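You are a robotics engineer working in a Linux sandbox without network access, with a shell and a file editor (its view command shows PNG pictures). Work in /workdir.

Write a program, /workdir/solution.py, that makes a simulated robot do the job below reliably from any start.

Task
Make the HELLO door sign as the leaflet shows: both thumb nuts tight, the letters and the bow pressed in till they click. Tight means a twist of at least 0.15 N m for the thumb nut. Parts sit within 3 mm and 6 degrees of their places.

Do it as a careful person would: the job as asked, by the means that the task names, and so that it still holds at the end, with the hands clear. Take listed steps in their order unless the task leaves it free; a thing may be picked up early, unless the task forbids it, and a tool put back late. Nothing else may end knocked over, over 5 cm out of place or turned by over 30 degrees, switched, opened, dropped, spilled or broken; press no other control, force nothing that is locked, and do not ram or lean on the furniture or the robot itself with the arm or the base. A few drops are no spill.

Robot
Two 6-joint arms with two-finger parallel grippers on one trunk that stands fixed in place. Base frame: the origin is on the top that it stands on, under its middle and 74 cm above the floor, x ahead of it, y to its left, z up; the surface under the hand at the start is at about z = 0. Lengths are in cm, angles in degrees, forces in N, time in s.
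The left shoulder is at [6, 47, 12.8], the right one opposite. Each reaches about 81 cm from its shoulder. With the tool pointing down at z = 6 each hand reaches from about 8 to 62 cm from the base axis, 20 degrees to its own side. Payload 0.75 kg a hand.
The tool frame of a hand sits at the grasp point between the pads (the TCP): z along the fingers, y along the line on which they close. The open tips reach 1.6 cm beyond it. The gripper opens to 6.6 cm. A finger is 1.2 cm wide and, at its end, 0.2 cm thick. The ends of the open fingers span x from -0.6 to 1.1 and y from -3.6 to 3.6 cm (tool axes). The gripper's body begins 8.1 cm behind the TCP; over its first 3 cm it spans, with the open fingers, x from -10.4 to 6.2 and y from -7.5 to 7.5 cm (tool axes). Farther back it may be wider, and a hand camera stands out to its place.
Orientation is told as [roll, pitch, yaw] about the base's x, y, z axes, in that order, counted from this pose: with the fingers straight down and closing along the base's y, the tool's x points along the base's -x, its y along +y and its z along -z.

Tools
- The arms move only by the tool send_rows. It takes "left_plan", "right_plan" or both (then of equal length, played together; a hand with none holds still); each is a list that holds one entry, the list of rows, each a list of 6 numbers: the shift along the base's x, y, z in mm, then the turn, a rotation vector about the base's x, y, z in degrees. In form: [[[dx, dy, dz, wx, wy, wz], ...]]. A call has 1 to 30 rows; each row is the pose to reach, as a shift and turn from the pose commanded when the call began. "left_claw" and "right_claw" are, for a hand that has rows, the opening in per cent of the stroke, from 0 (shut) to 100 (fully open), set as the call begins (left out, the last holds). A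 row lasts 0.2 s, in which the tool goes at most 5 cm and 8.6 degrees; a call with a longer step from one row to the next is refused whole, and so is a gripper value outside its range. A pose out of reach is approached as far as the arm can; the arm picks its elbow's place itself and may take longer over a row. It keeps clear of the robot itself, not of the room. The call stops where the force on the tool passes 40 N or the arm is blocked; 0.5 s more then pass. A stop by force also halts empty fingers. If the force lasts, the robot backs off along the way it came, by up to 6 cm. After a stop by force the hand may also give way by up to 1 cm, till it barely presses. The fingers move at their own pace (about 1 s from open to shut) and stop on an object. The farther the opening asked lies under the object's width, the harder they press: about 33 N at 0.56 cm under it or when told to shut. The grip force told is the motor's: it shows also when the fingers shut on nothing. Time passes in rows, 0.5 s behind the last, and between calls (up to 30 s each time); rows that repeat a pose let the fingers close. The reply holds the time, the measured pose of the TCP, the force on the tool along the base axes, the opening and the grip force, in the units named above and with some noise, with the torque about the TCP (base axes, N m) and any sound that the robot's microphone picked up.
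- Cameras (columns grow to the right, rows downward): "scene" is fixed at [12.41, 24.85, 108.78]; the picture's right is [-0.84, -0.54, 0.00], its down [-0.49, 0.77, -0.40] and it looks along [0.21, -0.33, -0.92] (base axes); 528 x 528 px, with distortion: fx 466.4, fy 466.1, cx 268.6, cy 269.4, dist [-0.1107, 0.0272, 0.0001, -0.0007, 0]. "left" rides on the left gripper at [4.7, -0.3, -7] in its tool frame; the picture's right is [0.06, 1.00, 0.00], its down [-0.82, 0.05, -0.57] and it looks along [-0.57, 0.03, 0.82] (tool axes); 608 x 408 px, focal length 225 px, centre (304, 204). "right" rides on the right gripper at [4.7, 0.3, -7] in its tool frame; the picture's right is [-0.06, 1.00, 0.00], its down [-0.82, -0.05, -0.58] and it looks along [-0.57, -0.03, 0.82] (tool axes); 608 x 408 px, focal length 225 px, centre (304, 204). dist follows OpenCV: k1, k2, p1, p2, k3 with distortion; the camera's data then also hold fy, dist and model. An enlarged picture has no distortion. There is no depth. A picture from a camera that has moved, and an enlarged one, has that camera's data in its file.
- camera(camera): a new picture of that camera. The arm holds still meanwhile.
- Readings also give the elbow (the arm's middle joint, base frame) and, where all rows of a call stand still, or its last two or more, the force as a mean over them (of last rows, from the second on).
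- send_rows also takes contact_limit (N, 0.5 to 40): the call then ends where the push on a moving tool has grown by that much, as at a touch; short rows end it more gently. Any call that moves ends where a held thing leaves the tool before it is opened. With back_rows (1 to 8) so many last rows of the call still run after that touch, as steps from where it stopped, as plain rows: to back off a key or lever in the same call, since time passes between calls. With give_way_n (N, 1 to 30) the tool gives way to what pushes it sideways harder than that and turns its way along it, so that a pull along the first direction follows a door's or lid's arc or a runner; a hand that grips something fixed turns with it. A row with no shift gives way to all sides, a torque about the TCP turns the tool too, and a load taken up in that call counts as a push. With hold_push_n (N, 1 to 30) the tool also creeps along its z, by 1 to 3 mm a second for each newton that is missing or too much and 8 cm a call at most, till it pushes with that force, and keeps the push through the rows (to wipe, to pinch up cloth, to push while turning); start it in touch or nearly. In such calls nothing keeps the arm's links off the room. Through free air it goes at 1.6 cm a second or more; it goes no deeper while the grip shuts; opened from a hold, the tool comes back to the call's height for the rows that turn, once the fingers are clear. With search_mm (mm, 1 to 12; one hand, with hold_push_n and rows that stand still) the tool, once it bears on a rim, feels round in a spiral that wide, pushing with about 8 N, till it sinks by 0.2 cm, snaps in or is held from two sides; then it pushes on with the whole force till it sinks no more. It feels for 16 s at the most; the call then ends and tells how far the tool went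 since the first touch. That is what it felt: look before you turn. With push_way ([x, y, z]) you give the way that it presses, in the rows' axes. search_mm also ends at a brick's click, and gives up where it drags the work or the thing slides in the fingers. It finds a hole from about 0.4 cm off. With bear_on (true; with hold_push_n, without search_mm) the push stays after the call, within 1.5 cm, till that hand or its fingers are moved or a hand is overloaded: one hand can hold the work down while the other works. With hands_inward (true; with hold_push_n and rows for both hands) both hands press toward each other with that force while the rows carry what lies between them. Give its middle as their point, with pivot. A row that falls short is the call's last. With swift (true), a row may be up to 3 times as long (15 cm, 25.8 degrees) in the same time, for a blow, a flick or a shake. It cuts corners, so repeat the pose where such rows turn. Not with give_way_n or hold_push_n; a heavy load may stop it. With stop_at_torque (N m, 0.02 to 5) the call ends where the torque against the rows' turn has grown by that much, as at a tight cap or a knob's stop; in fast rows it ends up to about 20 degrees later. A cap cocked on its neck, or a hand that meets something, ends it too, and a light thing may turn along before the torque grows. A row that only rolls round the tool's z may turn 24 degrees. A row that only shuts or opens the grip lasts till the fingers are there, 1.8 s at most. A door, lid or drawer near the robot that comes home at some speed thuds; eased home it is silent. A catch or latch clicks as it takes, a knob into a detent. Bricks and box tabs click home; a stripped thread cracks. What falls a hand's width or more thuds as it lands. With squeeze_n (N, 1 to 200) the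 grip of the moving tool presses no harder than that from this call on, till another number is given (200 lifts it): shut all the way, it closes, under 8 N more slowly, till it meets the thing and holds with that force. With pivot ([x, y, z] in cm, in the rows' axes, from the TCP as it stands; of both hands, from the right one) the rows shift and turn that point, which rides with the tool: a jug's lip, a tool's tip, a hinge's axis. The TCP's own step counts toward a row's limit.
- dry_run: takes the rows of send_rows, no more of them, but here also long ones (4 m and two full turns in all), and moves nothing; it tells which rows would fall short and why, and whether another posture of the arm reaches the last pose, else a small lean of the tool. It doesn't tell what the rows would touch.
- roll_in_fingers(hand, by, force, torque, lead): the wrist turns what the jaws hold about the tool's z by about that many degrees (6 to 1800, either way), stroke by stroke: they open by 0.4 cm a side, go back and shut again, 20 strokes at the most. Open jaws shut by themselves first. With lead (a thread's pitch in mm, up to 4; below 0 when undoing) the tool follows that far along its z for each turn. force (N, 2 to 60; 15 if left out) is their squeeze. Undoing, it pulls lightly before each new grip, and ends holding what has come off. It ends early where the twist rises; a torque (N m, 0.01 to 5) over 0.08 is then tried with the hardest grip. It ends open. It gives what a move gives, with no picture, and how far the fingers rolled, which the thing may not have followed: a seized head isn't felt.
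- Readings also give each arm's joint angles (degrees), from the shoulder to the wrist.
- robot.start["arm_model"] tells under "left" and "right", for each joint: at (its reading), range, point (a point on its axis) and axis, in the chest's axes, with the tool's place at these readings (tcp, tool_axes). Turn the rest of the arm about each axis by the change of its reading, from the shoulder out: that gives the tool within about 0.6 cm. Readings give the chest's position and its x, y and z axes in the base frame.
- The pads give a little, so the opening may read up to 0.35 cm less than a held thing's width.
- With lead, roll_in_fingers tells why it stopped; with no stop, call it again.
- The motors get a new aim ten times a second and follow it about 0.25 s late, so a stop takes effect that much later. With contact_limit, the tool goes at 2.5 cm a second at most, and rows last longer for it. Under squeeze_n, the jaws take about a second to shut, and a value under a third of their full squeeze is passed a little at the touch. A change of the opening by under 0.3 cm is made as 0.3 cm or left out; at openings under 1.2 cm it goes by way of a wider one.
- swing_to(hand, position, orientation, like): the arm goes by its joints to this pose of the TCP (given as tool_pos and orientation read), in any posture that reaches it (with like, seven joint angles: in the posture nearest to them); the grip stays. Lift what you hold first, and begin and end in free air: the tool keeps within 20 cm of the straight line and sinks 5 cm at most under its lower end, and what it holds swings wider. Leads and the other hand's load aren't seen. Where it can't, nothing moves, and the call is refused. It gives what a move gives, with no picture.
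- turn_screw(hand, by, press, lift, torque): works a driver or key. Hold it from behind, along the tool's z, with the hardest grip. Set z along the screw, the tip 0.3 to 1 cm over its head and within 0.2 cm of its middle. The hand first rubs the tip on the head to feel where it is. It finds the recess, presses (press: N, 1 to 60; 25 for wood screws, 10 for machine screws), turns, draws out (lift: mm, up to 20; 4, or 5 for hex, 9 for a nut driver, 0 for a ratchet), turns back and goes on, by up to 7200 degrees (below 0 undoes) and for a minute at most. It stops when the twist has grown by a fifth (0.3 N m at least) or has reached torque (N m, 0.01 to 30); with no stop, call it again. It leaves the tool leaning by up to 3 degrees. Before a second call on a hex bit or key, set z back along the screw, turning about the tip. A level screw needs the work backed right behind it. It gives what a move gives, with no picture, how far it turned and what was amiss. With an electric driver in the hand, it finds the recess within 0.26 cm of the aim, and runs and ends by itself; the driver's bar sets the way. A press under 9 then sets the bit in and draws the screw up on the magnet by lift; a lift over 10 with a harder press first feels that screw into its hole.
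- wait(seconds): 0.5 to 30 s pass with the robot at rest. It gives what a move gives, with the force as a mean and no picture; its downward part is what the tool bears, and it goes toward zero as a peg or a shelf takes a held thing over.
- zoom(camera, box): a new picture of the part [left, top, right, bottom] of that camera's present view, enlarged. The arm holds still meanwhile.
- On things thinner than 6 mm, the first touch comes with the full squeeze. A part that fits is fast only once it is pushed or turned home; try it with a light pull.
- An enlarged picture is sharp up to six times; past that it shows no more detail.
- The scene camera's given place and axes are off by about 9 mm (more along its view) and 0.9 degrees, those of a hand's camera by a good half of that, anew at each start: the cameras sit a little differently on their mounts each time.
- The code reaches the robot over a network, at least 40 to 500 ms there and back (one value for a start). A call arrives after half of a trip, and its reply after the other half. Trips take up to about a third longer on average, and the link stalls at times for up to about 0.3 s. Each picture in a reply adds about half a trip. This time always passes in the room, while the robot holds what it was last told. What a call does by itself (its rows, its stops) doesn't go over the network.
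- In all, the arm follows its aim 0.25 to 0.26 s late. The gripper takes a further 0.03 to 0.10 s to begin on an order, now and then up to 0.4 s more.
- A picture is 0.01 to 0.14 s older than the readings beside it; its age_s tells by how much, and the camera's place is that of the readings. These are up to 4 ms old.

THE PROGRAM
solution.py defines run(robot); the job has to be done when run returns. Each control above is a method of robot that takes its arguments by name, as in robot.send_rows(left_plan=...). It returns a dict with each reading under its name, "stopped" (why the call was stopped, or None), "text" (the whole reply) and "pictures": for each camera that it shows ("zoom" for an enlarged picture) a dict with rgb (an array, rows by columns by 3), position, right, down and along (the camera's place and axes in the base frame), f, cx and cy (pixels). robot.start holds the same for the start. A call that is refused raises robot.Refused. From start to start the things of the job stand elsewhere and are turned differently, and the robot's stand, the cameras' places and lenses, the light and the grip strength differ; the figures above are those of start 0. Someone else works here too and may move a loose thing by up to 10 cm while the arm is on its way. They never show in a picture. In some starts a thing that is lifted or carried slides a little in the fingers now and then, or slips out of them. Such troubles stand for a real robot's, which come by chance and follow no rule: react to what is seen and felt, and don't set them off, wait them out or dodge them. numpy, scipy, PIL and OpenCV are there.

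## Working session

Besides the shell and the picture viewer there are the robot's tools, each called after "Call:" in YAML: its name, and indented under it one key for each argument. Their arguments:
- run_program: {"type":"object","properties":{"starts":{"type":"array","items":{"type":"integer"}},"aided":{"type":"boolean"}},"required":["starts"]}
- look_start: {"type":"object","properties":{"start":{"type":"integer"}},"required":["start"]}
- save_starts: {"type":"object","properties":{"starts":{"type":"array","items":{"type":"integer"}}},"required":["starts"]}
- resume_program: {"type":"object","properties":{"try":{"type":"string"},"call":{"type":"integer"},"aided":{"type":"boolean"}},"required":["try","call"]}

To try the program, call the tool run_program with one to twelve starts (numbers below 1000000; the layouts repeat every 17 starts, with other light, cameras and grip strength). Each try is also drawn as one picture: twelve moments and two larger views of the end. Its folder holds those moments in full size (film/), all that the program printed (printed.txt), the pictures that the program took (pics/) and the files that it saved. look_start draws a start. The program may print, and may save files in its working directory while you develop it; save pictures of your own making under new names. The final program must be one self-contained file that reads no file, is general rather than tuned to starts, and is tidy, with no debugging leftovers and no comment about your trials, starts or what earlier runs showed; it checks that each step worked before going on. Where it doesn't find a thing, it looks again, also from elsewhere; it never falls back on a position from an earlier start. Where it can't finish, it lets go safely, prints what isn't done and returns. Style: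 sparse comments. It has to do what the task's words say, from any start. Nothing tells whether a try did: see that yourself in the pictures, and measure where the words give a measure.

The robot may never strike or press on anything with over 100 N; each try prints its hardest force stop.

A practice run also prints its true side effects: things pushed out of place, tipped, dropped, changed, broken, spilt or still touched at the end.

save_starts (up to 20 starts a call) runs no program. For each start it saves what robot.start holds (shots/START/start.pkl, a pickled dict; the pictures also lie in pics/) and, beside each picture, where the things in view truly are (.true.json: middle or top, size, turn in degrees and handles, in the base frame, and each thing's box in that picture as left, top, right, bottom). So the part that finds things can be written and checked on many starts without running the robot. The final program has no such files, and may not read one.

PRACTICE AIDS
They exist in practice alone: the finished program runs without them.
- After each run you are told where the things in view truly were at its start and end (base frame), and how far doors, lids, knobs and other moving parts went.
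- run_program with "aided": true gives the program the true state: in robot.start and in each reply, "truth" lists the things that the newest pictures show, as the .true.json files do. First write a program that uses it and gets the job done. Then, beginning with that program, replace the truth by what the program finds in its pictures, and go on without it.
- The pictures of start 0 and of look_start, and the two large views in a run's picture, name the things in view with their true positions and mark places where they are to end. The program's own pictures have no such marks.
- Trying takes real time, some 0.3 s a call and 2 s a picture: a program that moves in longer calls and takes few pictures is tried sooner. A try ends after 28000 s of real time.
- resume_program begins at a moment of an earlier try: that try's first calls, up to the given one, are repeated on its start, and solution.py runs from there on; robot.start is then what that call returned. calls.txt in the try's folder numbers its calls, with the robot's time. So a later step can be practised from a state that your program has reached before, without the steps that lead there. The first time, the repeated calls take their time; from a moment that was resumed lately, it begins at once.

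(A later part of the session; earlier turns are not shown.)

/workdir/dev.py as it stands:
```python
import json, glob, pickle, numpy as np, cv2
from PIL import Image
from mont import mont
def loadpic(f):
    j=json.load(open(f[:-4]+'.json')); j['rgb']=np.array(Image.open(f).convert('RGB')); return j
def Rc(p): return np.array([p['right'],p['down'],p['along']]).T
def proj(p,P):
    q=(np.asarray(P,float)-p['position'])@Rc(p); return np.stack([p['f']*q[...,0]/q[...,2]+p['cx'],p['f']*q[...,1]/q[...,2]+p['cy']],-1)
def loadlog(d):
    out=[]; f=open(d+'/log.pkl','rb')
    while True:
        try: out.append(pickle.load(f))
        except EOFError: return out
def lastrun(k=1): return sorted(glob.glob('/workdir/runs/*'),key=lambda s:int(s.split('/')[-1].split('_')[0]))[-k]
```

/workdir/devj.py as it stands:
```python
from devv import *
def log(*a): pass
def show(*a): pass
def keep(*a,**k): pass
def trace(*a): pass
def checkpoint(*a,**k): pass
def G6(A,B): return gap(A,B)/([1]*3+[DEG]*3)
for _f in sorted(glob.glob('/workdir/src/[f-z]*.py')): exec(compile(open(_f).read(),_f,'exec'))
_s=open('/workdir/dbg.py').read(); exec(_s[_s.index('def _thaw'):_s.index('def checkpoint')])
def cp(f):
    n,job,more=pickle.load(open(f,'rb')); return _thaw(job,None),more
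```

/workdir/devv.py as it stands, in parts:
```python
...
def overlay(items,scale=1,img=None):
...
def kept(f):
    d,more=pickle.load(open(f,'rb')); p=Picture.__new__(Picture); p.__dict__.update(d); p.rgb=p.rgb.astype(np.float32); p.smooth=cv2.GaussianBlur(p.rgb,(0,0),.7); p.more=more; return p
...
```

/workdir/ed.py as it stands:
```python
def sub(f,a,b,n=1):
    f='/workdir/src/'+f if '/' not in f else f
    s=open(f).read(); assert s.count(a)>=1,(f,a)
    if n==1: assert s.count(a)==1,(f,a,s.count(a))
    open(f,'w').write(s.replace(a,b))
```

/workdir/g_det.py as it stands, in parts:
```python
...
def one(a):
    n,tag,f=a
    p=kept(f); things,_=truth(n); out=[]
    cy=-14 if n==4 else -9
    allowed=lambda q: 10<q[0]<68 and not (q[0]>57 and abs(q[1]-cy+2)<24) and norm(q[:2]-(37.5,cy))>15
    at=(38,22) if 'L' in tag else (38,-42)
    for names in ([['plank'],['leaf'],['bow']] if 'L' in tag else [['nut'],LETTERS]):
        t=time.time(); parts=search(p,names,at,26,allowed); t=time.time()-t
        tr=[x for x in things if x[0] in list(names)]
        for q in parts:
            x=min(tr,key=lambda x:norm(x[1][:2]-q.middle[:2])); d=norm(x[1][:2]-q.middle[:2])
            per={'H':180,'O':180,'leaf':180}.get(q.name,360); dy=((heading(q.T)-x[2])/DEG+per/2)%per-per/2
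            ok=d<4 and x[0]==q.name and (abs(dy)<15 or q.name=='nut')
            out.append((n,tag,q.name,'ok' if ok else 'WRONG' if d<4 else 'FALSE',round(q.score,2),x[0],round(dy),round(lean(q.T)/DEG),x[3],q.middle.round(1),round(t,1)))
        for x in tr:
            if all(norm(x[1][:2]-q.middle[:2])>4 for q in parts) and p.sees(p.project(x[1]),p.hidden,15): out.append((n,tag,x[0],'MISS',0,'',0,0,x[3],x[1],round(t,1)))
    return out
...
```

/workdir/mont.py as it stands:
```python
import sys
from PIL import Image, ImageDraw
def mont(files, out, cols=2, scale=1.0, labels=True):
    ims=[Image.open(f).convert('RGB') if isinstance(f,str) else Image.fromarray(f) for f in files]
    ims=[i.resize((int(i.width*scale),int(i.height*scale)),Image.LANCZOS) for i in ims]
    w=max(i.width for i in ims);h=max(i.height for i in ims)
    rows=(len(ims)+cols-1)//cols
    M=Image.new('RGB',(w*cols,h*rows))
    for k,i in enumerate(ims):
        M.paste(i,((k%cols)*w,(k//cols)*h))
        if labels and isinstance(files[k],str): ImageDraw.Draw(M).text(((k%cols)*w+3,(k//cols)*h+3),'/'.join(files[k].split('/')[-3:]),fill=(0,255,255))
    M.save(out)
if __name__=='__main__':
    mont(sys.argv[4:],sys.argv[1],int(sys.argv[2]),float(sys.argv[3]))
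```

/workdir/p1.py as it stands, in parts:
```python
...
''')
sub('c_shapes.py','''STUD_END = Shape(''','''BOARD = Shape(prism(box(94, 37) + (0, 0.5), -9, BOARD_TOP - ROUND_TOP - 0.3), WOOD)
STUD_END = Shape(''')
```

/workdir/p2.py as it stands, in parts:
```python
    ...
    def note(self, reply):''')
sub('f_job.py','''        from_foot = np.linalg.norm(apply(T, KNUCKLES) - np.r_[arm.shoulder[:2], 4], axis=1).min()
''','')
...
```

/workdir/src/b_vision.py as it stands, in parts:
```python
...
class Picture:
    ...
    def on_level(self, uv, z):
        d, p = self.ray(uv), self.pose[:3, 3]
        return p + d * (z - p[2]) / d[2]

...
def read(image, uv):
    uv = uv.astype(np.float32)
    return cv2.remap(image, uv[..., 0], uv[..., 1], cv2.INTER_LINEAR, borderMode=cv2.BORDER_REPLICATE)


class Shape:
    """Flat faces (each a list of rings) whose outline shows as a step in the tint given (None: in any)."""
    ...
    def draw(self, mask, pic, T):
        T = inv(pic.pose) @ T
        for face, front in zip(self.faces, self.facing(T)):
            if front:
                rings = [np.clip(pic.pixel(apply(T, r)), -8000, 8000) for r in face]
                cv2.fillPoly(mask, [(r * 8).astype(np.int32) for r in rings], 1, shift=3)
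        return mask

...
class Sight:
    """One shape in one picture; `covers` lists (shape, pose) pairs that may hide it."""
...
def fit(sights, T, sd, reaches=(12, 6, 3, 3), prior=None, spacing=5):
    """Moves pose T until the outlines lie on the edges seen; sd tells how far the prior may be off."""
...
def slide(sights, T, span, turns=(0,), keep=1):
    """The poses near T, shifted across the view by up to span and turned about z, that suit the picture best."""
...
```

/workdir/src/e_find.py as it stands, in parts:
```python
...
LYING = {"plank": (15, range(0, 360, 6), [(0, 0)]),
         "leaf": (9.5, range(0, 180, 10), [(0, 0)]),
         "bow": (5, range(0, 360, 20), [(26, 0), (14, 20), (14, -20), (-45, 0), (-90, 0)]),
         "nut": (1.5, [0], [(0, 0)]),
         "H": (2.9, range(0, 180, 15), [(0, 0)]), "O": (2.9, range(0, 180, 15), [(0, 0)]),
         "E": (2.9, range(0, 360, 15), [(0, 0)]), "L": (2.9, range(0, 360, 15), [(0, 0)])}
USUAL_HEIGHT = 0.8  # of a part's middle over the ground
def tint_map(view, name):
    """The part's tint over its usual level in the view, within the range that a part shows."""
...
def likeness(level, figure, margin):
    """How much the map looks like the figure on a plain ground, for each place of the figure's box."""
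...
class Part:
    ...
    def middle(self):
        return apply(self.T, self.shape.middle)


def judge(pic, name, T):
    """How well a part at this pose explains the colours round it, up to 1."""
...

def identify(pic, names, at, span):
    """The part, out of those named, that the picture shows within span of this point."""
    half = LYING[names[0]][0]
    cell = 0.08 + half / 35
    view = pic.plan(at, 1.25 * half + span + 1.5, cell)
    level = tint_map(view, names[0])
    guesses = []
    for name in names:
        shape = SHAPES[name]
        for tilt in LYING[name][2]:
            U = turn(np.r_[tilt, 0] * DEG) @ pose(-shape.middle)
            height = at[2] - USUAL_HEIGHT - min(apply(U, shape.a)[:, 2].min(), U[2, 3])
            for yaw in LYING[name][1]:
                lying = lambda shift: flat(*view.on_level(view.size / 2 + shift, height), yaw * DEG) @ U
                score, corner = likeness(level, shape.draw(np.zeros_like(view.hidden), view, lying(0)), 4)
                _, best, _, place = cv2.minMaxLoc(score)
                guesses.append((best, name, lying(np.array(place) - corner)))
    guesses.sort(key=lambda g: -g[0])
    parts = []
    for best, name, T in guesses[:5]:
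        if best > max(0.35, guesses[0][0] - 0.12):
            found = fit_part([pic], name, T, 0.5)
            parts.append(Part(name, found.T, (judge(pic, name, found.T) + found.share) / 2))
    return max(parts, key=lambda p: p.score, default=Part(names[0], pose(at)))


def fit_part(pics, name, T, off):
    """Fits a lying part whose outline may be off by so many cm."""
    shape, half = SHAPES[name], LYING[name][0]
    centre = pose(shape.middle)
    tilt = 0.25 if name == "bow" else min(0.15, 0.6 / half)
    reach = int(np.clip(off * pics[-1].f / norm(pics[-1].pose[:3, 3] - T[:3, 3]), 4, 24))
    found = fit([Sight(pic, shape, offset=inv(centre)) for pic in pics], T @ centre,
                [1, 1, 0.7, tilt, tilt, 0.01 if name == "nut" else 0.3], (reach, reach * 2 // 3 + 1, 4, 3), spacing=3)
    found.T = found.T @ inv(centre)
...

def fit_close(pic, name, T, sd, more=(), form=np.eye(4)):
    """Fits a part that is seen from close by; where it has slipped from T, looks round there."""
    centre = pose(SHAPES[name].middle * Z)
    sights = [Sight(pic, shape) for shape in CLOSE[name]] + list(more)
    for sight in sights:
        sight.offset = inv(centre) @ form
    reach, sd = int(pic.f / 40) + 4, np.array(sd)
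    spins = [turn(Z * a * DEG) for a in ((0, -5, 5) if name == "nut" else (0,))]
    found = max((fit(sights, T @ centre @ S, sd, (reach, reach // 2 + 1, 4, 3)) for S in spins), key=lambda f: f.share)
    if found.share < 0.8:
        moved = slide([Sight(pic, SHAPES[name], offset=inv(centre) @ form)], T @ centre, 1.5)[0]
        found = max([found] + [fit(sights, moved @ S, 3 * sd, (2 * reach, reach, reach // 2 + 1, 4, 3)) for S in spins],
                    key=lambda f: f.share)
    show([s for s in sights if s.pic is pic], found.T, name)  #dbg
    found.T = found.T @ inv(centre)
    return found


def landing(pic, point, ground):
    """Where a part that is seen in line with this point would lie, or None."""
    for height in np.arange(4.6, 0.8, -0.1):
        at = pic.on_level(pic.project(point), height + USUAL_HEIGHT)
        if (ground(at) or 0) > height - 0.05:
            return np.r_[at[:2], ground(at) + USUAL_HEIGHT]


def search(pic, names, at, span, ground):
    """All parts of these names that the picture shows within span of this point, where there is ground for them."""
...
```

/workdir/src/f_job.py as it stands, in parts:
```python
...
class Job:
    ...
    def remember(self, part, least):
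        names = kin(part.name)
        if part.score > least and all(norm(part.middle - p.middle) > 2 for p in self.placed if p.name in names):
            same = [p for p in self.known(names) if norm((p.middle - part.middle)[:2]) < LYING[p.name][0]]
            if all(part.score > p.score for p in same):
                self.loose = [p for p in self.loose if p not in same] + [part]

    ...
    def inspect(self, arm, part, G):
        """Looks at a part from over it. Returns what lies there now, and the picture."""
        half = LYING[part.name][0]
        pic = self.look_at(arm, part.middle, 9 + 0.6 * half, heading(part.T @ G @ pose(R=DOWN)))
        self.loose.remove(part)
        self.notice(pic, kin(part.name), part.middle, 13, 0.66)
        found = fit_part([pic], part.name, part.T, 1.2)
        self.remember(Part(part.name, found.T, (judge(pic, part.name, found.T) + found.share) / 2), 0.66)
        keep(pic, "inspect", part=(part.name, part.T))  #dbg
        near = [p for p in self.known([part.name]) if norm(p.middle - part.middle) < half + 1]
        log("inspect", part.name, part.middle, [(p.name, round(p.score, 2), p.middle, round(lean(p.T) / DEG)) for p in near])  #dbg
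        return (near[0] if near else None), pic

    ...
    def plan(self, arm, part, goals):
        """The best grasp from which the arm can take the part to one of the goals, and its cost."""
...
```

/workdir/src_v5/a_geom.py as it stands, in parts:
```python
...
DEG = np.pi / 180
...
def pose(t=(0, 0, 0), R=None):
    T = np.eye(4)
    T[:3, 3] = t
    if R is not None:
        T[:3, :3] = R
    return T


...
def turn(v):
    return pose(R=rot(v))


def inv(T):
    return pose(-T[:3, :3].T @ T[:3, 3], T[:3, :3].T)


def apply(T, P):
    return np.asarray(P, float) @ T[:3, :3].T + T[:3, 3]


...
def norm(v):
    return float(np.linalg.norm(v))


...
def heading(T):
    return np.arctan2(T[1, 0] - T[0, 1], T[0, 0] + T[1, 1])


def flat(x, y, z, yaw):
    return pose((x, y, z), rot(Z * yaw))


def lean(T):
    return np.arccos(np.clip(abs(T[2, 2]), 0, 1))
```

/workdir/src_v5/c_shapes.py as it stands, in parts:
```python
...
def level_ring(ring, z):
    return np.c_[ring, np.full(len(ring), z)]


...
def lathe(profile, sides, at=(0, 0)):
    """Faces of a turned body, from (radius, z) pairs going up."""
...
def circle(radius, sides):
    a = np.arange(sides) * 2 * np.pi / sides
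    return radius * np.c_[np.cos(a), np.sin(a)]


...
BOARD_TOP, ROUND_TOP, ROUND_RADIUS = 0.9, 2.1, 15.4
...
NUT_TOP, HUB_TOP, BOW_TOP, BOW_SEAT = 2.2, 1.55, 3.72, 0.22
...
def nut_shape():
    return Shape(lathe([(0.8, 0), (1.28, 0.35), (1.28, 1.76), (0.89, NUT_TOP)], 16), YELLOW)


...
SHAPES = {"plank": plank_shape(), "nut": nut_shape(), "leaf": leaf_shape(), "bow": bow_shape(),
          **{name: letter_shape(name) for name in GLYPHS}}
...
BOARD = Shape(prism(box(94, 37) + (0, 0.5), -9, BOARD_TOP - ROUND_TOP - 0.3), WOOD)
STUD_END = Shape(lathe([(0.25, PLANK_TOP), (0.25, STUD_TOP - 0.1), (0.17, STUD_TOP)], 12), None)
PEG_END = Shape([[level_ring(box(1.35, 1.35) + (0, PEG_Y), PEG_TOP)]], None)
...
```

View /workdir/m.png

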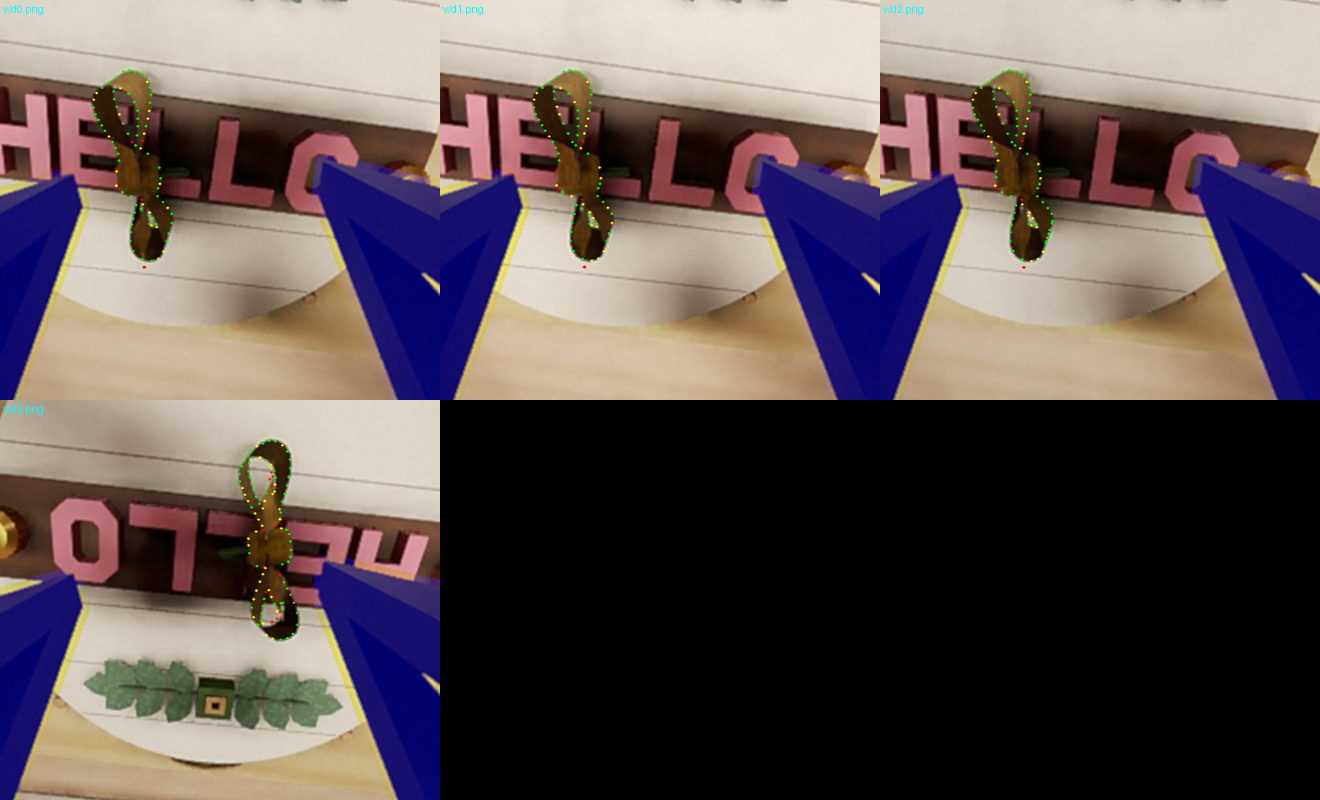

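```bash
cd /workdir && cat > g_edge2.py <<'E'
from devj import *
j,m=cp('runs/030_start40/cp_held9.pkl')
ims=[]
for f in sorted(glob.glob('runs/030_start40/k05[6-9]*_lost.pkl')+glob.glob('runs/030_start40/k06[13][0-9]*_inspect.pkl')):
    pic=kept(f); names=['bow']; span=15; half=5
    size, cell = min(half / 1.7, 3), 0.3
    at = np.array([35.5,-9.5, BOARD_TOP + 0.8])
    view = pic.plan(at, span + 3, cell)
    level = tint_map(view, names[0])
    for size in (2.94,1.5):
        spots = cv2.GaussianBlur(level, (0, 0), size / cell) - cv2.GaussianBlur(level, (0, 0), 2.5 * size / cell)
        top = (spots == cv2.dilate(spots, np.ones((int(half / cell) | 1,) * 2))) & (spots > 0.025)
        places = [(round(float(spots[tuple(ij)]),3),landing(pic, view.on_level(ij[::-1], at[2]), j.ground)) for ij in np.argwhere(top)[np.argsort(-spots[top])]]
        print(f[-20:],size,[(s,p.round(0).tolist()) for s,p in places if p is not None][:6])
    q=identify(pic,names,landing(pic,np.array([34.5,-7.5,7]),j.ground),3); print('    direct',q.score,q.middle,q.T[:3,2])
    cv2.imwrite('v/d%d.png'%len(ims),cv2.resize(np.clip((level+.1)*450,0,255).astype(np.uint8),None,fx=3,fy=3)); ims.append('v/d%d.png'%len(ims))
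os.system('python3 mont.py m.png 5 0.8 '+' '.join(ims[:6]))
E
python3 g_edge2.py
```

```text
0/k0565_157_lost.pkl 2.94 [(0.117, [35.0, -8.0, 5.0]), (0.109, [35.0, -26.0, 2.0]), (0.099, [33.0, 8.0, 2.0]), (0.079, [53.0, 3.0, 2.0]), (0.036, [53.0, -18.0, 2.0])]
0/k0565_157_lost.pkl 1.5 [(0.169, [35.0, -7.0, 5.0]), (0.153, [36.0, -22.0, 4.0]), (0.144, [34.0, 4.0, 4.0]), (0.118, [46.0, -9.0, 3.0]), (0.112, [53.0, -18.0, 2.0]), (0.098, [36.0, -13.0, 5.0])]
    direct 0.7113108616355384 [34.09  -7.546  7.342] [-0.23   0.97  -0.077]
0/k0567_158_lost.pkl 2.94 [(0.139, [35.0, 8.0, 2.0]), (0.133, [35.0, -8.0, 5.0]), (0.08, [23.0, -20.0, 2.0]), (0.056, [25.0, 8.0, 2.0]), (0.041, [53.0, -17.0, 2.0]), (0.036, [44.0, 8.0, 2.0])]
0/k0567_158_lost.pkl 1.5 [(0.179, [35.0, -7.0, 5.0]), (0.165, [35.0, 4.0, 4.0]), (0.131, [24.0, -21.0, 2.0]), (0.111, [53.0, -17.0, 2.0]), (0.1, [46.0, -9.0, 3.0]), (0.095, [45.0, 8.0, 2.0])]
    direct 0.7912768330216746 [34.326 -7.674  7.175] [-0.226  0.971 -0.073]
0/k0570_159_lost.pkl 2.94 [(0.112, [35.0, -24.0, 4.0]), (0.107, [35.0, -9.0, 5.0]), (0.078, [53.0, 2.0, 2.0]), (0.078, [53.0, -27.0, 2.0]), (0.033, [18.0, -3.0, 2.0])]
0/k0570_159_lost.pkl 1.5 [(0.159, [36.0, -22.0, 4.0]), (0.153, [35.0, -8.0, 5.0]), (0.106, [37.0, -13.0, 5.0]), (0.096, [28.0, -25.0, 2.0]), (0.095, [50.0, 3.0, 2.0]), (0.063, [22.0, -1.0, 2.0])]
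    direct 0.648823631763417 [34.304 -7.341  7.202] [-0.231  0.972 -0.048]
0619_177_inspect.pkl 2.94 [(0.123, [35.0, -8.0, 5.0]), (0.111, [33.0, 8.0, 2.0]), (0.11, [35.0, -24.0, 4.0]), (0.067, [53.0, 2.0, 2.0]), (0.057, [53.0, -19.0, 2.0])]
0619_177_inspect.pkl 1.5 [(0.172, [35.0, -7.0, 5.0]), (0.161, [36.0, -22.0, 4.0]), (0.148, [34.0, 4.0, 4.0]), (0.132, [46.0, -9.0, 3.0]), (0.115, [53.0, -19.0, 2.0]), (0.093, [28.0, -24.0, 2.0])]
    direct 0.7503548537079012 [34.107 -7.528  7.205] [-0.229  0.97  -0.078]
0634_183_inspect.pkl 2.94 [(0.123, [35.0, -8.0, 5.0]), (0.111, [35.0, -24.0, 4.0]), (0.108, [33.0, 8.0, 2.0]), (0.068, [53.0, 2.0, 2.0]), (0.058, [53.0, -19.0, 2.0])]
0634_183_inspect.pkl 1.5 [(0.177, [35.0, -7.0, 5.0]), (0.163, [36.0, -22.0, 4.0]), (0.145, [34.0, 4.0, 4.0]), (0.138, [46.0, -9.0, 3.0]), (0.114, [53.0, -19.0, 2.0]), (0.096, [28.0, -24.0, 2.0])]
    direct 0.7535275447371932 [34.099 -7.502  7.162] [-0.23   0.97  -0.083]
```

View /workdir/m.png

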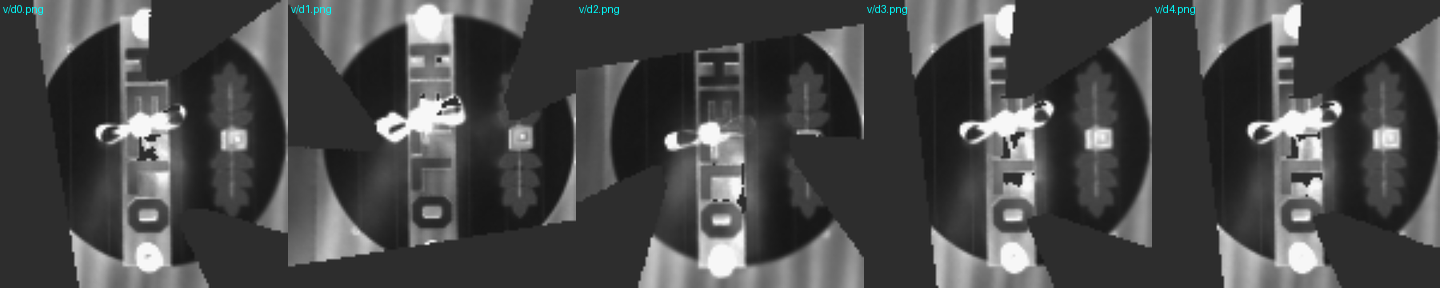

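```bash
cd /workdir && cat > g_edge3.py <<'E'
from devj import *
j,m=cp('runs/030_start40/cp_held9.pkl')
_fp=fit_part
def fit_part(pics,name,T,off):
    F=_fp(pics,name,T,off); print('      guess',apply(T,SHAPES[name].middle).round(1),T[:3,2].round(2),'->',apply(F.T,SHAPES[name].middle).round(1),F.T[:3,2].round(2),'share %.2f judge %.2f %.2f'%(F.share,judge(pics[0],name,T),judge(pics[0],name,F.T))); return F
import devv; devv.fit_part=fit_part
for f in sorted(glob.glob('runs/030_start40/k05[6-9]*_lost.pkl')):
    pic=kept(f); print(f)
    for at in ([35,-8,5.36],[34.6,-8.4,5.36]):
        q=devv.identify(pic,['bow'],np.array(at),3); print('  ',q.score)
E
python3 g_edge3.py
```

```text
runs/030_start40/k0565_157_lost.pkl
      guess [36.8 -9.4  6.9] [ 0.37 -0.17  0.91] -> [36.7 -9.4  7. ] [ 0.44 -0.05  0.9 ] share 0.26 judge 0.49 0.50
      guess [ 36.8 -10.2   6.9] [ 0.29 -0.29  0.91] -> [ 36.9 -10.5   6.3] [ 0.3  -0.37  0.88] share 0.45 judge 0.50 0.51
      guess [34.3 -6.8  7.4] [ 0.24 -0.66  0.71] -> [34.  -6.9  7.6] [ 0.22 -0.75  0.62] share 0.36 judge 0.45 0.45
      guess [33.9 -8.6  7.4] [-0.24  0.66  0.71] -> [34.1 -8.6  7.2] [-0.3   0.62  0.73] share 0.38 judge 0.46 0.46
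      guess [ 36.7 -10.2   6.6] [0.43 0.08 0.9 ] -> [ 36.6 -10.2   6.8] [ 0.3  -0.13  0.94] share 0.32 judge 0.46 0.48
   0.47767709907941186
      guess [ 36.3 -10.2   6.9] [ 0.37 -0.17  0.91] -> [ 36.1 -10.4   6.3] [ 0.29 -0.24  0.93] share 0.38 judge 0.50 0.47
      guess [ 36.7 -10.4   6.9] [ 0.29 -0.29  0.91] -> [ 36.9 -10.5   6.4] [ 0.3  -0.38  0.87] share 0.46 judge 0.50 0.50
      guess [33.9 -8.6  7.4] [-0.24  0.66  0.71] -> [34.1 -8.4  7.5] [-0.3   0.73  0.61] share 0.39 judge 0.46 0.44
      guess [ 34.8 -10.2   6.9] [-0.29 -0.29  0.91] -> [ 34.7 -10.3   7.4] [-0.25 -0.15  0.96] share 0.39 judge 0.44 0.47
      guess [ 36.3 -10.2   7.4] [-0.7  -0.12  0.71] -> [ 36.5 -10.3   7.1] [-0.72  0.1   0.69] share 0.35 judge 0.43 0.45
   0.4799672037672835
runs/030_start40/k0567_158_lost.pkl
      guess [35.6 -7.7  6.6] [ 0.28 -0.34  0.9 ] -> [35.5 -7.8  6.9] [ 0.12 -0.41  0.91] share 0.36 judge 0.56 0.56
      guess [34.5 -7.2  6.9] [-0.34  0.24  0.91] -> [34.4 -7.1  6.9] [-0.31  0.26  0.91] share 0.37 judge 0.56 0.55
      guess [35.4 -7.8  6.9] [-0.11 -0.4   0.91] -> [35.4 -8.   7.3] [-0.   -0.5   0.87] share 0.39 judge 0.55 0.57
      guess [34.7 -9.3  6.9] [-0.24 -0.34  0.91] -> [34.8 -9.2  7.1] [-0.15 -0.36  0.92] share 0.38 judge 0.58 0.58
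      guess [35.4 -9.1  6.9] [ 0.4  -0.11  0.91] -> [35.4 -9.1  7.2] [ 0.5  -0.08  0.86] share 0.36 judge 0.54 0.54
   0.47903887204508633
      guess [34.8 -9.2  6.9] [-0.24 -0.34  0.91] -> [34.8 -9.3  7.2] [-0.16 -0.37  0.92] share 0.38 judge 0.58 0.58
      guess [35.6 -7.7  6.6] [ 0.28 -0.34  0.9 ] -> [35.4 -7.9  7.1] [ 0.   -0.43  0.9 ] share 0.38 judge 0.55 0.57
      guess [35.4 -7.8  6.9] [-0.11 -0.4   0.91] -> [35.4 -8.   7.2] [-0.02 -0.5   0.86] share 0.40 judge 0.55 0.57
      guess [34.6 -7.2  6.9] [-0.34  0.24  0.91] -> [34.4 -7.1  6.9] [-0.31  0.23  0.92] share 0.37 judge 0.56 0.55
      guess [34.9 -8.7  7.4] [-0.24  0.66  0.71] -> [35.  -8.8  7.7] [-0.21  0.71  0.68] share 0.48 judge 0.55 0.55
   0.518663001425917
runs/030_start40/k0570_159_lost.pkl
      guess [36.9 -9.6  6.9] [ 0.29 -0.29  0.91] -> [36.9 -9.5  7. ] [ 0.17 -0.22  0.96] share 0.30 judge 0.54 0.52
      guess [ 37.2 -10.9   6.6] [0.43 0.08 0.9 ] -> [ 37.3 -11.    6.6] [0.4  0.08 0.91] share 0.29 judge 0.47 0.46
      guess [36.3 -9.3  7.4] [-0.61 -0.35  0.71] -> [36.4 -9.6  7.3] [-0.56 -0.36  0.74] share 0.25 judge 0.47 0.44
      guess [34.7 -7.   7.9] [-0.34  0.94  0.  ] -> [34.3 -7.4  7.2] [-0.23  0.97 -0.05] share 0.63 judge 0.49 0.66
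      guess [35.9 -9.1  7.4] [ 0.7  -0.12  0.71] -> [36. -9.  8.] [ 0.73 -0.04  0.68] share 0.37 judge 0.47 0.45
   0.6455792664175788
      guess [37.  -9.8  6.9] [ 0.29 -0.29  0.91] -> [37.1 -9.9  6.6] [ 0.34 -0.37  0.87] share 0.32 judge 0.54 0.56
      guess [35.1 -9.8  6.9] [-0.29 -0.29  0.91] -> [35.2 -9.7  6.7] [-0.42 -0.26  0.87] share 0.31 judge 0.48 0.50
      guess [ 37.2 -10.7   6.6] [0.43 0.08 0.9 ] -> [ 37.1 -10.8   6.4] [0.6  0.24 0.76] share 0.30 judge 0.48 0.50
      guess [36.3 -9.2  7.4] [-0.61 -0.35  0.71] -> [36.4 -9.6  7.4] [-0.58 -0.32  0.75] share 0.25 judge 0.48 0.44
      guess [35.7 -9.2  7.4] [ 0.7  -0.12  0.71] -> [36.  -9.3  7.6] [ 0.69 -0.08  0.72] share 0.35 judge 0.46 0.45
   0.44008927566282047
```

```bash
cd /workdir && python3 - <<'E'
from ed import sub
sub('e_find.py','"bow": (5, range(0, 360, 20),','"bow": (5, range(0, 360, 10),')
s=open('src/e_find.py').read()
a=s.index('def identify('); b=s.index('def fit_part(')
print(s[a:b])
s=s[:a]+'''def identify(pic, names, at, span):
    """The part, out of those named, that the picture shows within span of this point."""
    half = LYING[names[0]][0]
    view = pic.plan(at, 1.25 * half + span + 1.5, 0.08 + half / 35)
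    level = tint_map(view, names[0])
    guesses = []
    for name, tilt in [(name, tilt) for name in names for tilt in LYING[name][2]]:
        shape, turns = SHAPES[name], []
        U = turn(np.r_[tilt, 0] * DEG) @ pose(-shape.middle)
        height = at[2] - USUAL_HEIGHT - min(apply(U, shape.a)[:, 2].min(), U[2, 3])
        for yaw in LYING[name][1]:
            lying = lambda shift: flat(*view.on_level(view.size / 2 + shift, height), yaw * DEG) @ U
            score, corner = likeness(level, shape.draw(np.zeros_like(view.hidden), view, lying(0)), 4)
            _, best, _, place = cv2.minMaxLoc(score)
            turns.append(Part(name, lying(np.array(place) - corner), best))
        guesses += sorted(turns, key=lambda guess: -guess.score)[:3 if name == "bow" else 4]
    least = max(0.35, max(guess.score for guess in guesses) - 0.12)
    parts = [refit(pic, guess, 0.5) for guess in guesses if guess.score > least]
    return max(parts, key=lambda p: p.score, default=Part(names[0], pose(at)))


def refit(pic, part, off):
    """Fits and scores a lying part whose outline may be off by so many cm."""
    shape, half = part.shape, LYING[part.name][0]
    centre = pose(shape.middle)
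    tilt = 0.25 if part.name == "bow" else min(0.15, 0.6 / half)
    reach = int(np.clip(off * pic.f / norm(pic.pose[:3, 3] - part.T[:3, 3]), 4, 24))
    found = fit([Sight(pic, shape, offset=inv(centre))], part.T @ centre,
                [1, 1, 0.7, tilt, tilt, 0.01 if part.name == "nut" else 0.3], (reach, reach * 2 // 3 + 1, 4, 3), spacing=3)
    T = found.T @ inv(centre)
    return Part(part.name, T, (judge(pic, part.name, T) + found.share) / 2)


'''+s[s.index('def fit_close('):]
open('src/e_find.py','w').write(s)
sub('f_job.py','''        found = fit_part([pic], part.name, part.T, 1.2)
        self.remember(Part(part.name, found.T, (judge(pic, part.name, found.T) + found.share) / 2), 0.66)
''','''        self.remember(refit(pic, part, 1.2), 0.66)
''')
E
grep -n "fit_part" src/*.py; python3 g_edge.py; sed -i 's/allowed=lambda q: 10<q\[0\]<68 and not (q\[0\]>57 and abs(q\[1\]-cy+2)<24) and norm(q\[:2\]-(37.5,cy))>15/allowed=lambda q: 0.9 if 10<q[0]<68 and not (q[0]>57 and abs(q[1]-cy+2)<24) and norm(q[:2]-(37.5,cy))>15 else None/' g_det.py; time python3 g_det.py 2>&1 | cut -c1-150 > v/det_new.txt; head -16 v/det_new.txt; grep -c WRONG v/det_new.txt; grep -c MISS v/det_new.txt; grep FALSE v/det_new.txt | awk '$5>0.7' | wc -l; grep "WRONG" v/det_new.txt
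```

```text
def identify(pic, names, at, span):
    """The part, out of those named, that the picture shows within span of this point."""
    half = LYING[names[0]][0]
    cell = 0.08 + half / 35
    view = pic.plan(at, 1.25 * half + span + 1.5, cell)
    level = tint_map(view, names[0])
    guesses = []
    for name in names:
        shape = SHAPES[name]
        for tilt in LYING[name][2]:
            U = turn(np.r_[tilt, 0] * DEG) @ pose(-shape.middle)
            height = at[2] - USUAL_HEIGHT - min(apply(U, shape.a)[:, 2].min(), U[2, 3])
            for yaw in LYING[name][1]:
                lying = lambda shift: flat(*view.on_level(view.size / 2 + shift, height), yaw * DEG) @ U
                score, corner = likeness(level, shape.draw(np.zeros_like(view.hidden), view, lying(0)), 4)
                _, best, _, place = cv2.minMaxLoc(score)
                guesses.append((best, name, lying(np.array(place) - corner)))
    guesses.sort(key=lambda g: -g[0])
    parts = []
    for best, name, T in guesses[:5]:
        if best > max(0.35, guesses[0][0] - 0.12):
            found = fit_part([pic], name, T, 0.5)
            parts.append(Part(name, found.T, (judge(pic, name, found.T) + found.share) / 2))
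    return max(parts, key=lambda p: p.score, default=Part(names[0], pose(at)))



art40/k0565_157_lost.pkl [(0.72, 0.62, array([34.1, -7.5,  7.3]), array([-0.23,  0.97, -0.08]))]
art40/k0567_158_lost.pkl [(0.79, 0.69, array([34.3, -7.7,  7.2]), array([-0.23,  0.97, -0.07]))]
art40/k0570_159_lost.pkl [(0.65, 0.65, array([34.3, -7.3,  7.2]), array([-0.23,  0.97, -0.05]))]
40/k0586_165_inspect.pkl [(0.85, 0.79, array([34.5, -7.5,  7.3]), array([-0.22,  0.97, -0.08]))]
40/k0603_171_inspect.pkl [(0.84, 0.79, array([34.5, -7.5,  7.3]), array([-0.23,  0.97, -0.08]))]
40/k0619_177_inspect.pkl [(0.75, 0.66, array([34.1, -7.5,  7.2]), array([-0.23,  0.97, -0.09]))]
40/k0634_183_inspect.pkl [(0.76, 0.65, array([34.1, -7.5,  7.2]), array([-0.23,  0.97, -0.08]))]
40/k0650_189_inspect.pkl [(0.85, 0.79, array([34.5, -7.5,  7.3]), array([-0.23,  0.97, -0.08]))]
40/k0666_195_inspect.pkl [(0.75, 0.63, array([34.1, -7.5,  7.2]), array([-0.23,  0.97, -0.08]))]
40/k0681_201_inspect.pkl [(0.75, 0.65, array([34.1, -7.5,  7.2]), array([-0.23,  0.97, -0.08]))]
40/k0696_207_inspect.pkl [(0.76, 0.66, array([34.1, -7.5,  7.2]), array([-0.23,  0.97, -0.08]))]
plank scene 9 [0.74  0.868 0.92 ] t 1.0
plank hand 11 [0.9  0.91 0.92] t 1.0
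leaf scene 9 [0.86  0.868 0.89 ] t 0.3
leaf hand 11 [0.84 0.85 0.87] t 0.3
bow scene 9 [0.83 0.87 0.89] t 2.0
bow hand 6 [0.82  0.835 0.865] t 2.0
nut scene 16 [0.91 0.91 0.94] t 0.3
nut hand 24 [0.85  0.896 0.945] t 0.3
H scene 8 [0.92  0.934 0.945] t 1.6
H hand 13 [0.83  0.868 0.91 ] t 1.6
E scene 7 [0.93 0.93 0.94] t 1.6
E hand 13 [0.85  0.872 0.9  ] t 1.6
L scene 17 [0.81  0.904 0.95 ] t 1.6
L hand 29 [0.89 0.91 0.94] t 1.6
O scene 8 [0.9   0.928 0.95 ] t 1.6
O hand 13 [0.84  0.902 0.93 ] t 1.6
5
9
0
0 handR L WRONG 0.85 H -176 2 0 [ 55.7 -33.8   1.7] 1.3
0 handR L WRONG 0.63 L 170 4 0 [ 56.4 -44.    1.7] 1.3
10 handR L WRONG 0.7 L -77 1 18 [ 17.4 -36.9   1.8] 0.6
12 handR L WRONG 0.8 O -105 3 0 [ 51.4 -37.9   1.8] 1.3
15 sceneR L WRONG 0.64 E -4 7 18 [ 42.8 -53.8   1.7] 1.0
real	0m44.594s
user	1m23.002s
sys	0m0.340s
```

```bash
cd /workdir && mv src src_new && cp -r src_v5 src && python3 g_det.py 2>&1 | cut -c1-150 > v/det_old.txt; rm -r src && mv src_new src; head -16 v/det_old.txt | paste - <(head -16 v/det_new.txt) | cut -c1-110; echo OLD; grep "WRONG\|MISS" v/det_old.txt; echo NEW;  grep "MISS" v/det_new.txt; grep FALSE v/det_old.txt | wc -l;  grep FALSE v/det_new.txt
```

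```text
plank scene 9 [0.74  0.868 0.92 ] t 0.7	plank scene 9 [0.74  0.868 0.92 ] t 1.0
plank hand 11 [0.9  0.91 0.92] t 0.7	plank hand 11 [0.9  0.91 0.92] t 1.0
leaf scene 9 [0.86 0.86 0.89] t 0.4	leaf scene 9 [0.86  0.868 0.89 ] t 0.3
leaf hand 11 [0.84 0.85 0.87] t 0.4	leaf hand 11 [0.84 0.85 0.87] t 0.3
bow scene 9 [0.83  0.854 0.88 ] t 0.9	bow scene 9 [0.83 0.87 0.89] t 2.0
bow hand 6 [0.61  0.725 0.86 ] t 0.9	bow hand 6 [0.82  0.835 0.865] t 2.0
nut scene 16 [0.89 0.92 0.94] t 0.2	nut scene 16 [0.91 0.91 0.94] t 0.3
nut hand 24 [0.82  0.903 0.95 ] t 0.2	nut hand 24 [0.85  0.896 0.945] t 0.3
H scene 8 [0.92  0.934 0.94 ] t 1.4	H scene 8 [0.92  0.934 0.945] t 1.6
H hand 12 [0.84  0.864 0.915] t 1.4	H hand 13 [0.83  0.868 0.91 ] t 1.6
E scene 7 [0.93 0.93 0.93] t 1.4	E scene 7 [0.93 0.93 0.94] t 1.6
E hand 13 [0.84 0.87 0.9 ] t 1.4	E hand 13 [0.85  0.872 0.9  ] t 1.6
L scene 17 [0.81  0.898 0.95 ] t 1.4	L scene 17 [0.81  0.904 0.95 ] t 1.6
L hand 29 [0.9  0.91 0.94] t 1.4	L hand 29 [0.89 0.91 0.94] t 1.6
O scene 8 [0.92  0.934 0.95 ] t 1.4	O scene 8 [0.9   0.928 0.95 ] t 1.6
O hand 13 [0.86  0.912 0.93 ] t 1.4	O hand 13 [0.84  0.902 0.93 ] t 1.6
OLD
0 handR L WRONG 0.85 H -176 2 0 [ 55.7 -33.8   1.6] 1.2
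0 handR L WRONG 0.63 L 170 4 0 [ 56.5 -43.9   1.7] 1.2
1 sceneR O MISS 0  0 0 25 [ 49.1 -55.6   1.6] 1.3
10 handR L WRONG 0.7 L -77 1 18 [ 17.4 -36.9   1.7] 0.8
12 sceneR E MISS 0  0 0 15 [ 44.3 -56.6   1.4] 1.3
12 handR nut MISS 0  0 0 0 [ 19.2 -27.8   1.1] 0.1
12 handR L WRONG 0.8 O -106 3 0 [ 51.4 -37.9   1.7] 1.4
12 handL bow MISS 0  0 0 55 [23.1 19.1  3.1] 0.9
15 sceneR nut MISS 0  0 0 0 [ 38.7 -47.    2. ] 0.1
15 sceneR L WRONG 0.65 E -4 7 18 [ 42.8 -53.8   1.6] 0.9
15 sceneR H MISS 0  0 0 0 [ 53.3 -47.4   1.8] 0.9
15 sceneR L MISS 0  0 0 0 [ 38.9 -37.8   1.8] 0.9
15 handR L WRONG 0.72 H 90 2 0 [ 53.8 -46.1   1.7] 0.8
15 handR O MISS 0  0 0 0 [ 21.4 -43.4   1.8] 1.4
6 sceneR nut MISS 0  0 0 0 [ 47.6 -52.4   2. ] 0.2
NEW
1 sceneR O MISS 0  0 0 25 [ 49.1 -55.6   1.6] 1.4
12 sceneR E MISS 0  0 0 15 [ 44.3 -56.6   1.4] 1.5
12 handR nut MISS 0  0 0 0 [ 19.2 -27.8   1.1] 0.1
12 handL bow MISS 0  0 0 55 [23.1 19.1  3.1] 2.0
15 sceneR nut MISS 0  0 0 0 [ 38.7 -47.    2. ] 0.2
15 sceneR H MISS 0  0 0 0 [ 53.3 -47.4   1.8] 1.0
15 sceneR L MISS 0  0 0 0 [ 38.9 -37.8   1.8] 1.0
15 handR O MISS 0  0 0 0 [ 21.4 -43.4   1.8] 1.4
6 sceneR nut MISS 0  0 0 0 [ 47.6 -52.4   2. ] 0.2
3
0 handR nut FALSE 0.64 nut -80 1 0 [ 23.2 -17.4   1.9] 0.1
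12 handR nut FALSE 0.6 nut -22 0 0 [ 25.8 -20.2   1.9] 0.1
```

```bash
cd /workdir && python3 - <<'E'
from ed import sub
sub('c_shapes.py','[(0.8, 0), (1.28, 0.35), (1.28, 1.76), (0.89, NUT_TOP)]','[(0.98, 0), (1.28, 0.33), (1.28, 1.76), (0.89, NUT_TOP)]')
sub('c_shapes.py','''STUD_END =''','''NUT_WAIST = Shape(lathe([(1.28, 0.33), (1.28, 1.76)], 16), None)
NUT_BORE = Shape([[level_ring(circle(0.27, 16)[::-1], 0)]], None)
STUD_END =''')
sub('e_find.py','''def landing(''','''def fit_rolled(pic, tries):
    """Fits a nut that lies on its side; the poses tried are those of its middle."""
    centre = pose(SHAPES["nut"].middle)
    sights = [Sight(pic, shape, offset=inv(centre)) for shape in (SHAPES["nut"], NUT_WAIST)]
    reach = int(pic.f / 40) + 4
    found = max((fit(sights, slide(sights[:1], T, 1.5)[0], [0.3, 0.3, 0.3, 0.2, 0.05, 0.01], (reach, reach // 2 + 1, 4, 3))
                 for T in tries), key=lambda f: f.share)
    show(sights, found.T, "rolled")  #dbg
    return found


def landing(''')
E
cat > g_side2.py <<'E'
from devj import *
import devv; devv.show=show
ims=[]
def test(p,c,tag):
    up=fit_close(p,'nut',pose(c-Z*1.1),[0.25,0.25,0.25,0.07,0.07,0.05])
    F=fit_rolled(p,[flat(*c,yaw*DEG)@turn(Y*90*DEG) for yaw in range(0,360,20)])
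    print(tag,'upright %.2f side %.2f'%(up.share,F.share),round(heading(F.T@turn(-Y*90*DEG))/DEG),(F.T[:3,3]-c).round(2))
    return F
for f in sorted(glob.glob('runs/031_start*/k*_side.pkl')):
    w=kept(f); t=w.more['truth']; c=np.array(t['centre'],float)
    parts=search(w,['nut'],c,6,lambda q:0.9); q=min(parts,key=lambda q:norm(q.middle-c),default=None)
    if q is None or norm(q.middle-c)>3: print(f,'not found'); continue
    n=int(f.split('/k')[1][:4]); p=kept(glob.glob(f.split('/k')[0]+'/k%04d*sidez.pkl'%(n+1))[0])
    F=test(p,q.middle,'%s tilt %d wide %.2f lean %d z %.1f'%(f[9:23],t['tilt'],q.score,lean(q.T)/DEG,q.middle[2]))
    cv2.imwrite('v/d%d.png'%len(ims),overlay([(Sight(p,s,offset=pose(-Z*1.1)),F.T) for s in (SHAPES['nut'],NUT_WAIST)])[:,60:508,::-1]); ims.append('v/d%d.png'%len(ims))
k=0
for f in sorted(glob.glob('runs/030_start*/k*_pre.pkl')):
    p=kept(f)
    if p.more['part'][0]=='nut':
        k+=1
        if k%4==0: test(p,apply(p.more['part'][1],Z*1.1),f[9:23])
os.system('python3 mont.py m.png 4 0.6 '+' '.join(ims[:8]+ims[12:]))
E
python3 g_side2.py
```

```text
start2/k0044_0 tilt 90 wide 0.83 lean 10 z 2.1 upright 0.52 side 0.66 2 [-0.09 -0.05  0.1 ]
start2/k0047_0 tilt 90 wide 0.80 lean 6 z 2.0 upright 0.58 side 0.86 3 [-0.    0.05 -0.06]
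start2/k0050_0 tilt 90 wide 0.85 lean 8 z 2.2 upright 0.56 side 0.90 2 [-0.01  0.15 -0.27]
start2/k0054_0 tilt 90 wide 0.85 lean 5 z 1.8 upright 0.46 side 0.82 3 [ 0.07 -0.08 -0.42]
start2/k0075_0 tilt 90 wide 0.81 lean 6 z 2.3 upright 0.46 side 0.61 179 [-0.14  0.01  0.25]
start2/k0078_0 tilt 90 wide 0.79 lean 4 z 1.8 upright 0.54 side 0.83 -2 [0.02 0.05 0.17]
start2/k0081_0 tilt 90 wide 0.82 lean 7 z 1.7 upright 0.50 side 0.90 -2 [0.01 0.01 0.14]
start2/k0085_0 tilt 90 wide 0.83 lean 6 z 1.9 upright 0.48 side 0.81 -1 [0.02 0.1  0.11]
start9/k0042_0 tilt 0 wide 0.93 lean 2 z 2.4 upright 0.97 side 0.33 140 [ 0.01 -0.01  0.03]
start9/k0045_0 tilt 0 wide 0.95 lean 5 z 2.3 upright 0.99 side 0.38 178 [-0.03  0.04  0.05]
start9/k0048_0 tilt 0 wide 0.96 lean 6 z 2.2 upright 0.96 side 0.41 102 [-0.01  0.06 -0.25]
start9/k0052_0 tilt 0 wide 0.96 lean 0 z 2.2 upright 0.98 side 0.37 177 [-0.03 -0.08  0.09]
start9/k0073_0 tilt 90 wide 0.85 lean 7 z 2.0 upright 0.33 side 0.66 118 [0.   0.05 0.09]
start9/k0076_0 tilt 90 wide 0.88 lean 6 z 1.9 upright 0.47 side 0.70 -62 [0.05 0.01 0.12]
start9/k0079_0 tilt 90 wide 0.86 lean 8 z 2.3 upright 0.46 side 0.67 118 [-0.03 -0.09  0.49]
start9/k0083_0 tilt 90 wide 0.84 lean 3 z 2.4 upright 0.41 side 0.64 119 [ 0.01 -0.05 -0.24]
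start26/k0207_ upright 0.93 side 0.49 -180 [-0.02  0.02 -0.07]
start29/k0204_ upright 0.94 side 0.47 -143 [-0.17  0.07  0.25]
start30/k0209_ upright 0.96 side 0.51 178 [ 0.05  0.   -0.14]
start31/k0176_ upright 0.94 side 0.53 179 [ 0.12  0.   -0.24]
start33/k0205_ upright 0.97 side 0.51 120 [-0.06  0.08 -0.11]
start36/k0213_ upright 0.95 side 0.42 122 [0.01 0.07 0.09]
start40/k0186_ upright 0.96 side 0.40 -3 [ 0.08  0.02 -0.08]
start42/k0202_ upright 0.94 side 0.46 122 [ 0.02  0.01 -0.12]
start44/k0290_ upright 0.94 side 0.39 100 [ 0.11  0.08 -0.1 ]
start44/k0655_ upright 0.95 side 0.42 62 [ 0.03 -0.01 -0.08]
start45/k0205_ upright 0.94 side 0.47 -169 [-0.02 -0.01 -0.07]
```

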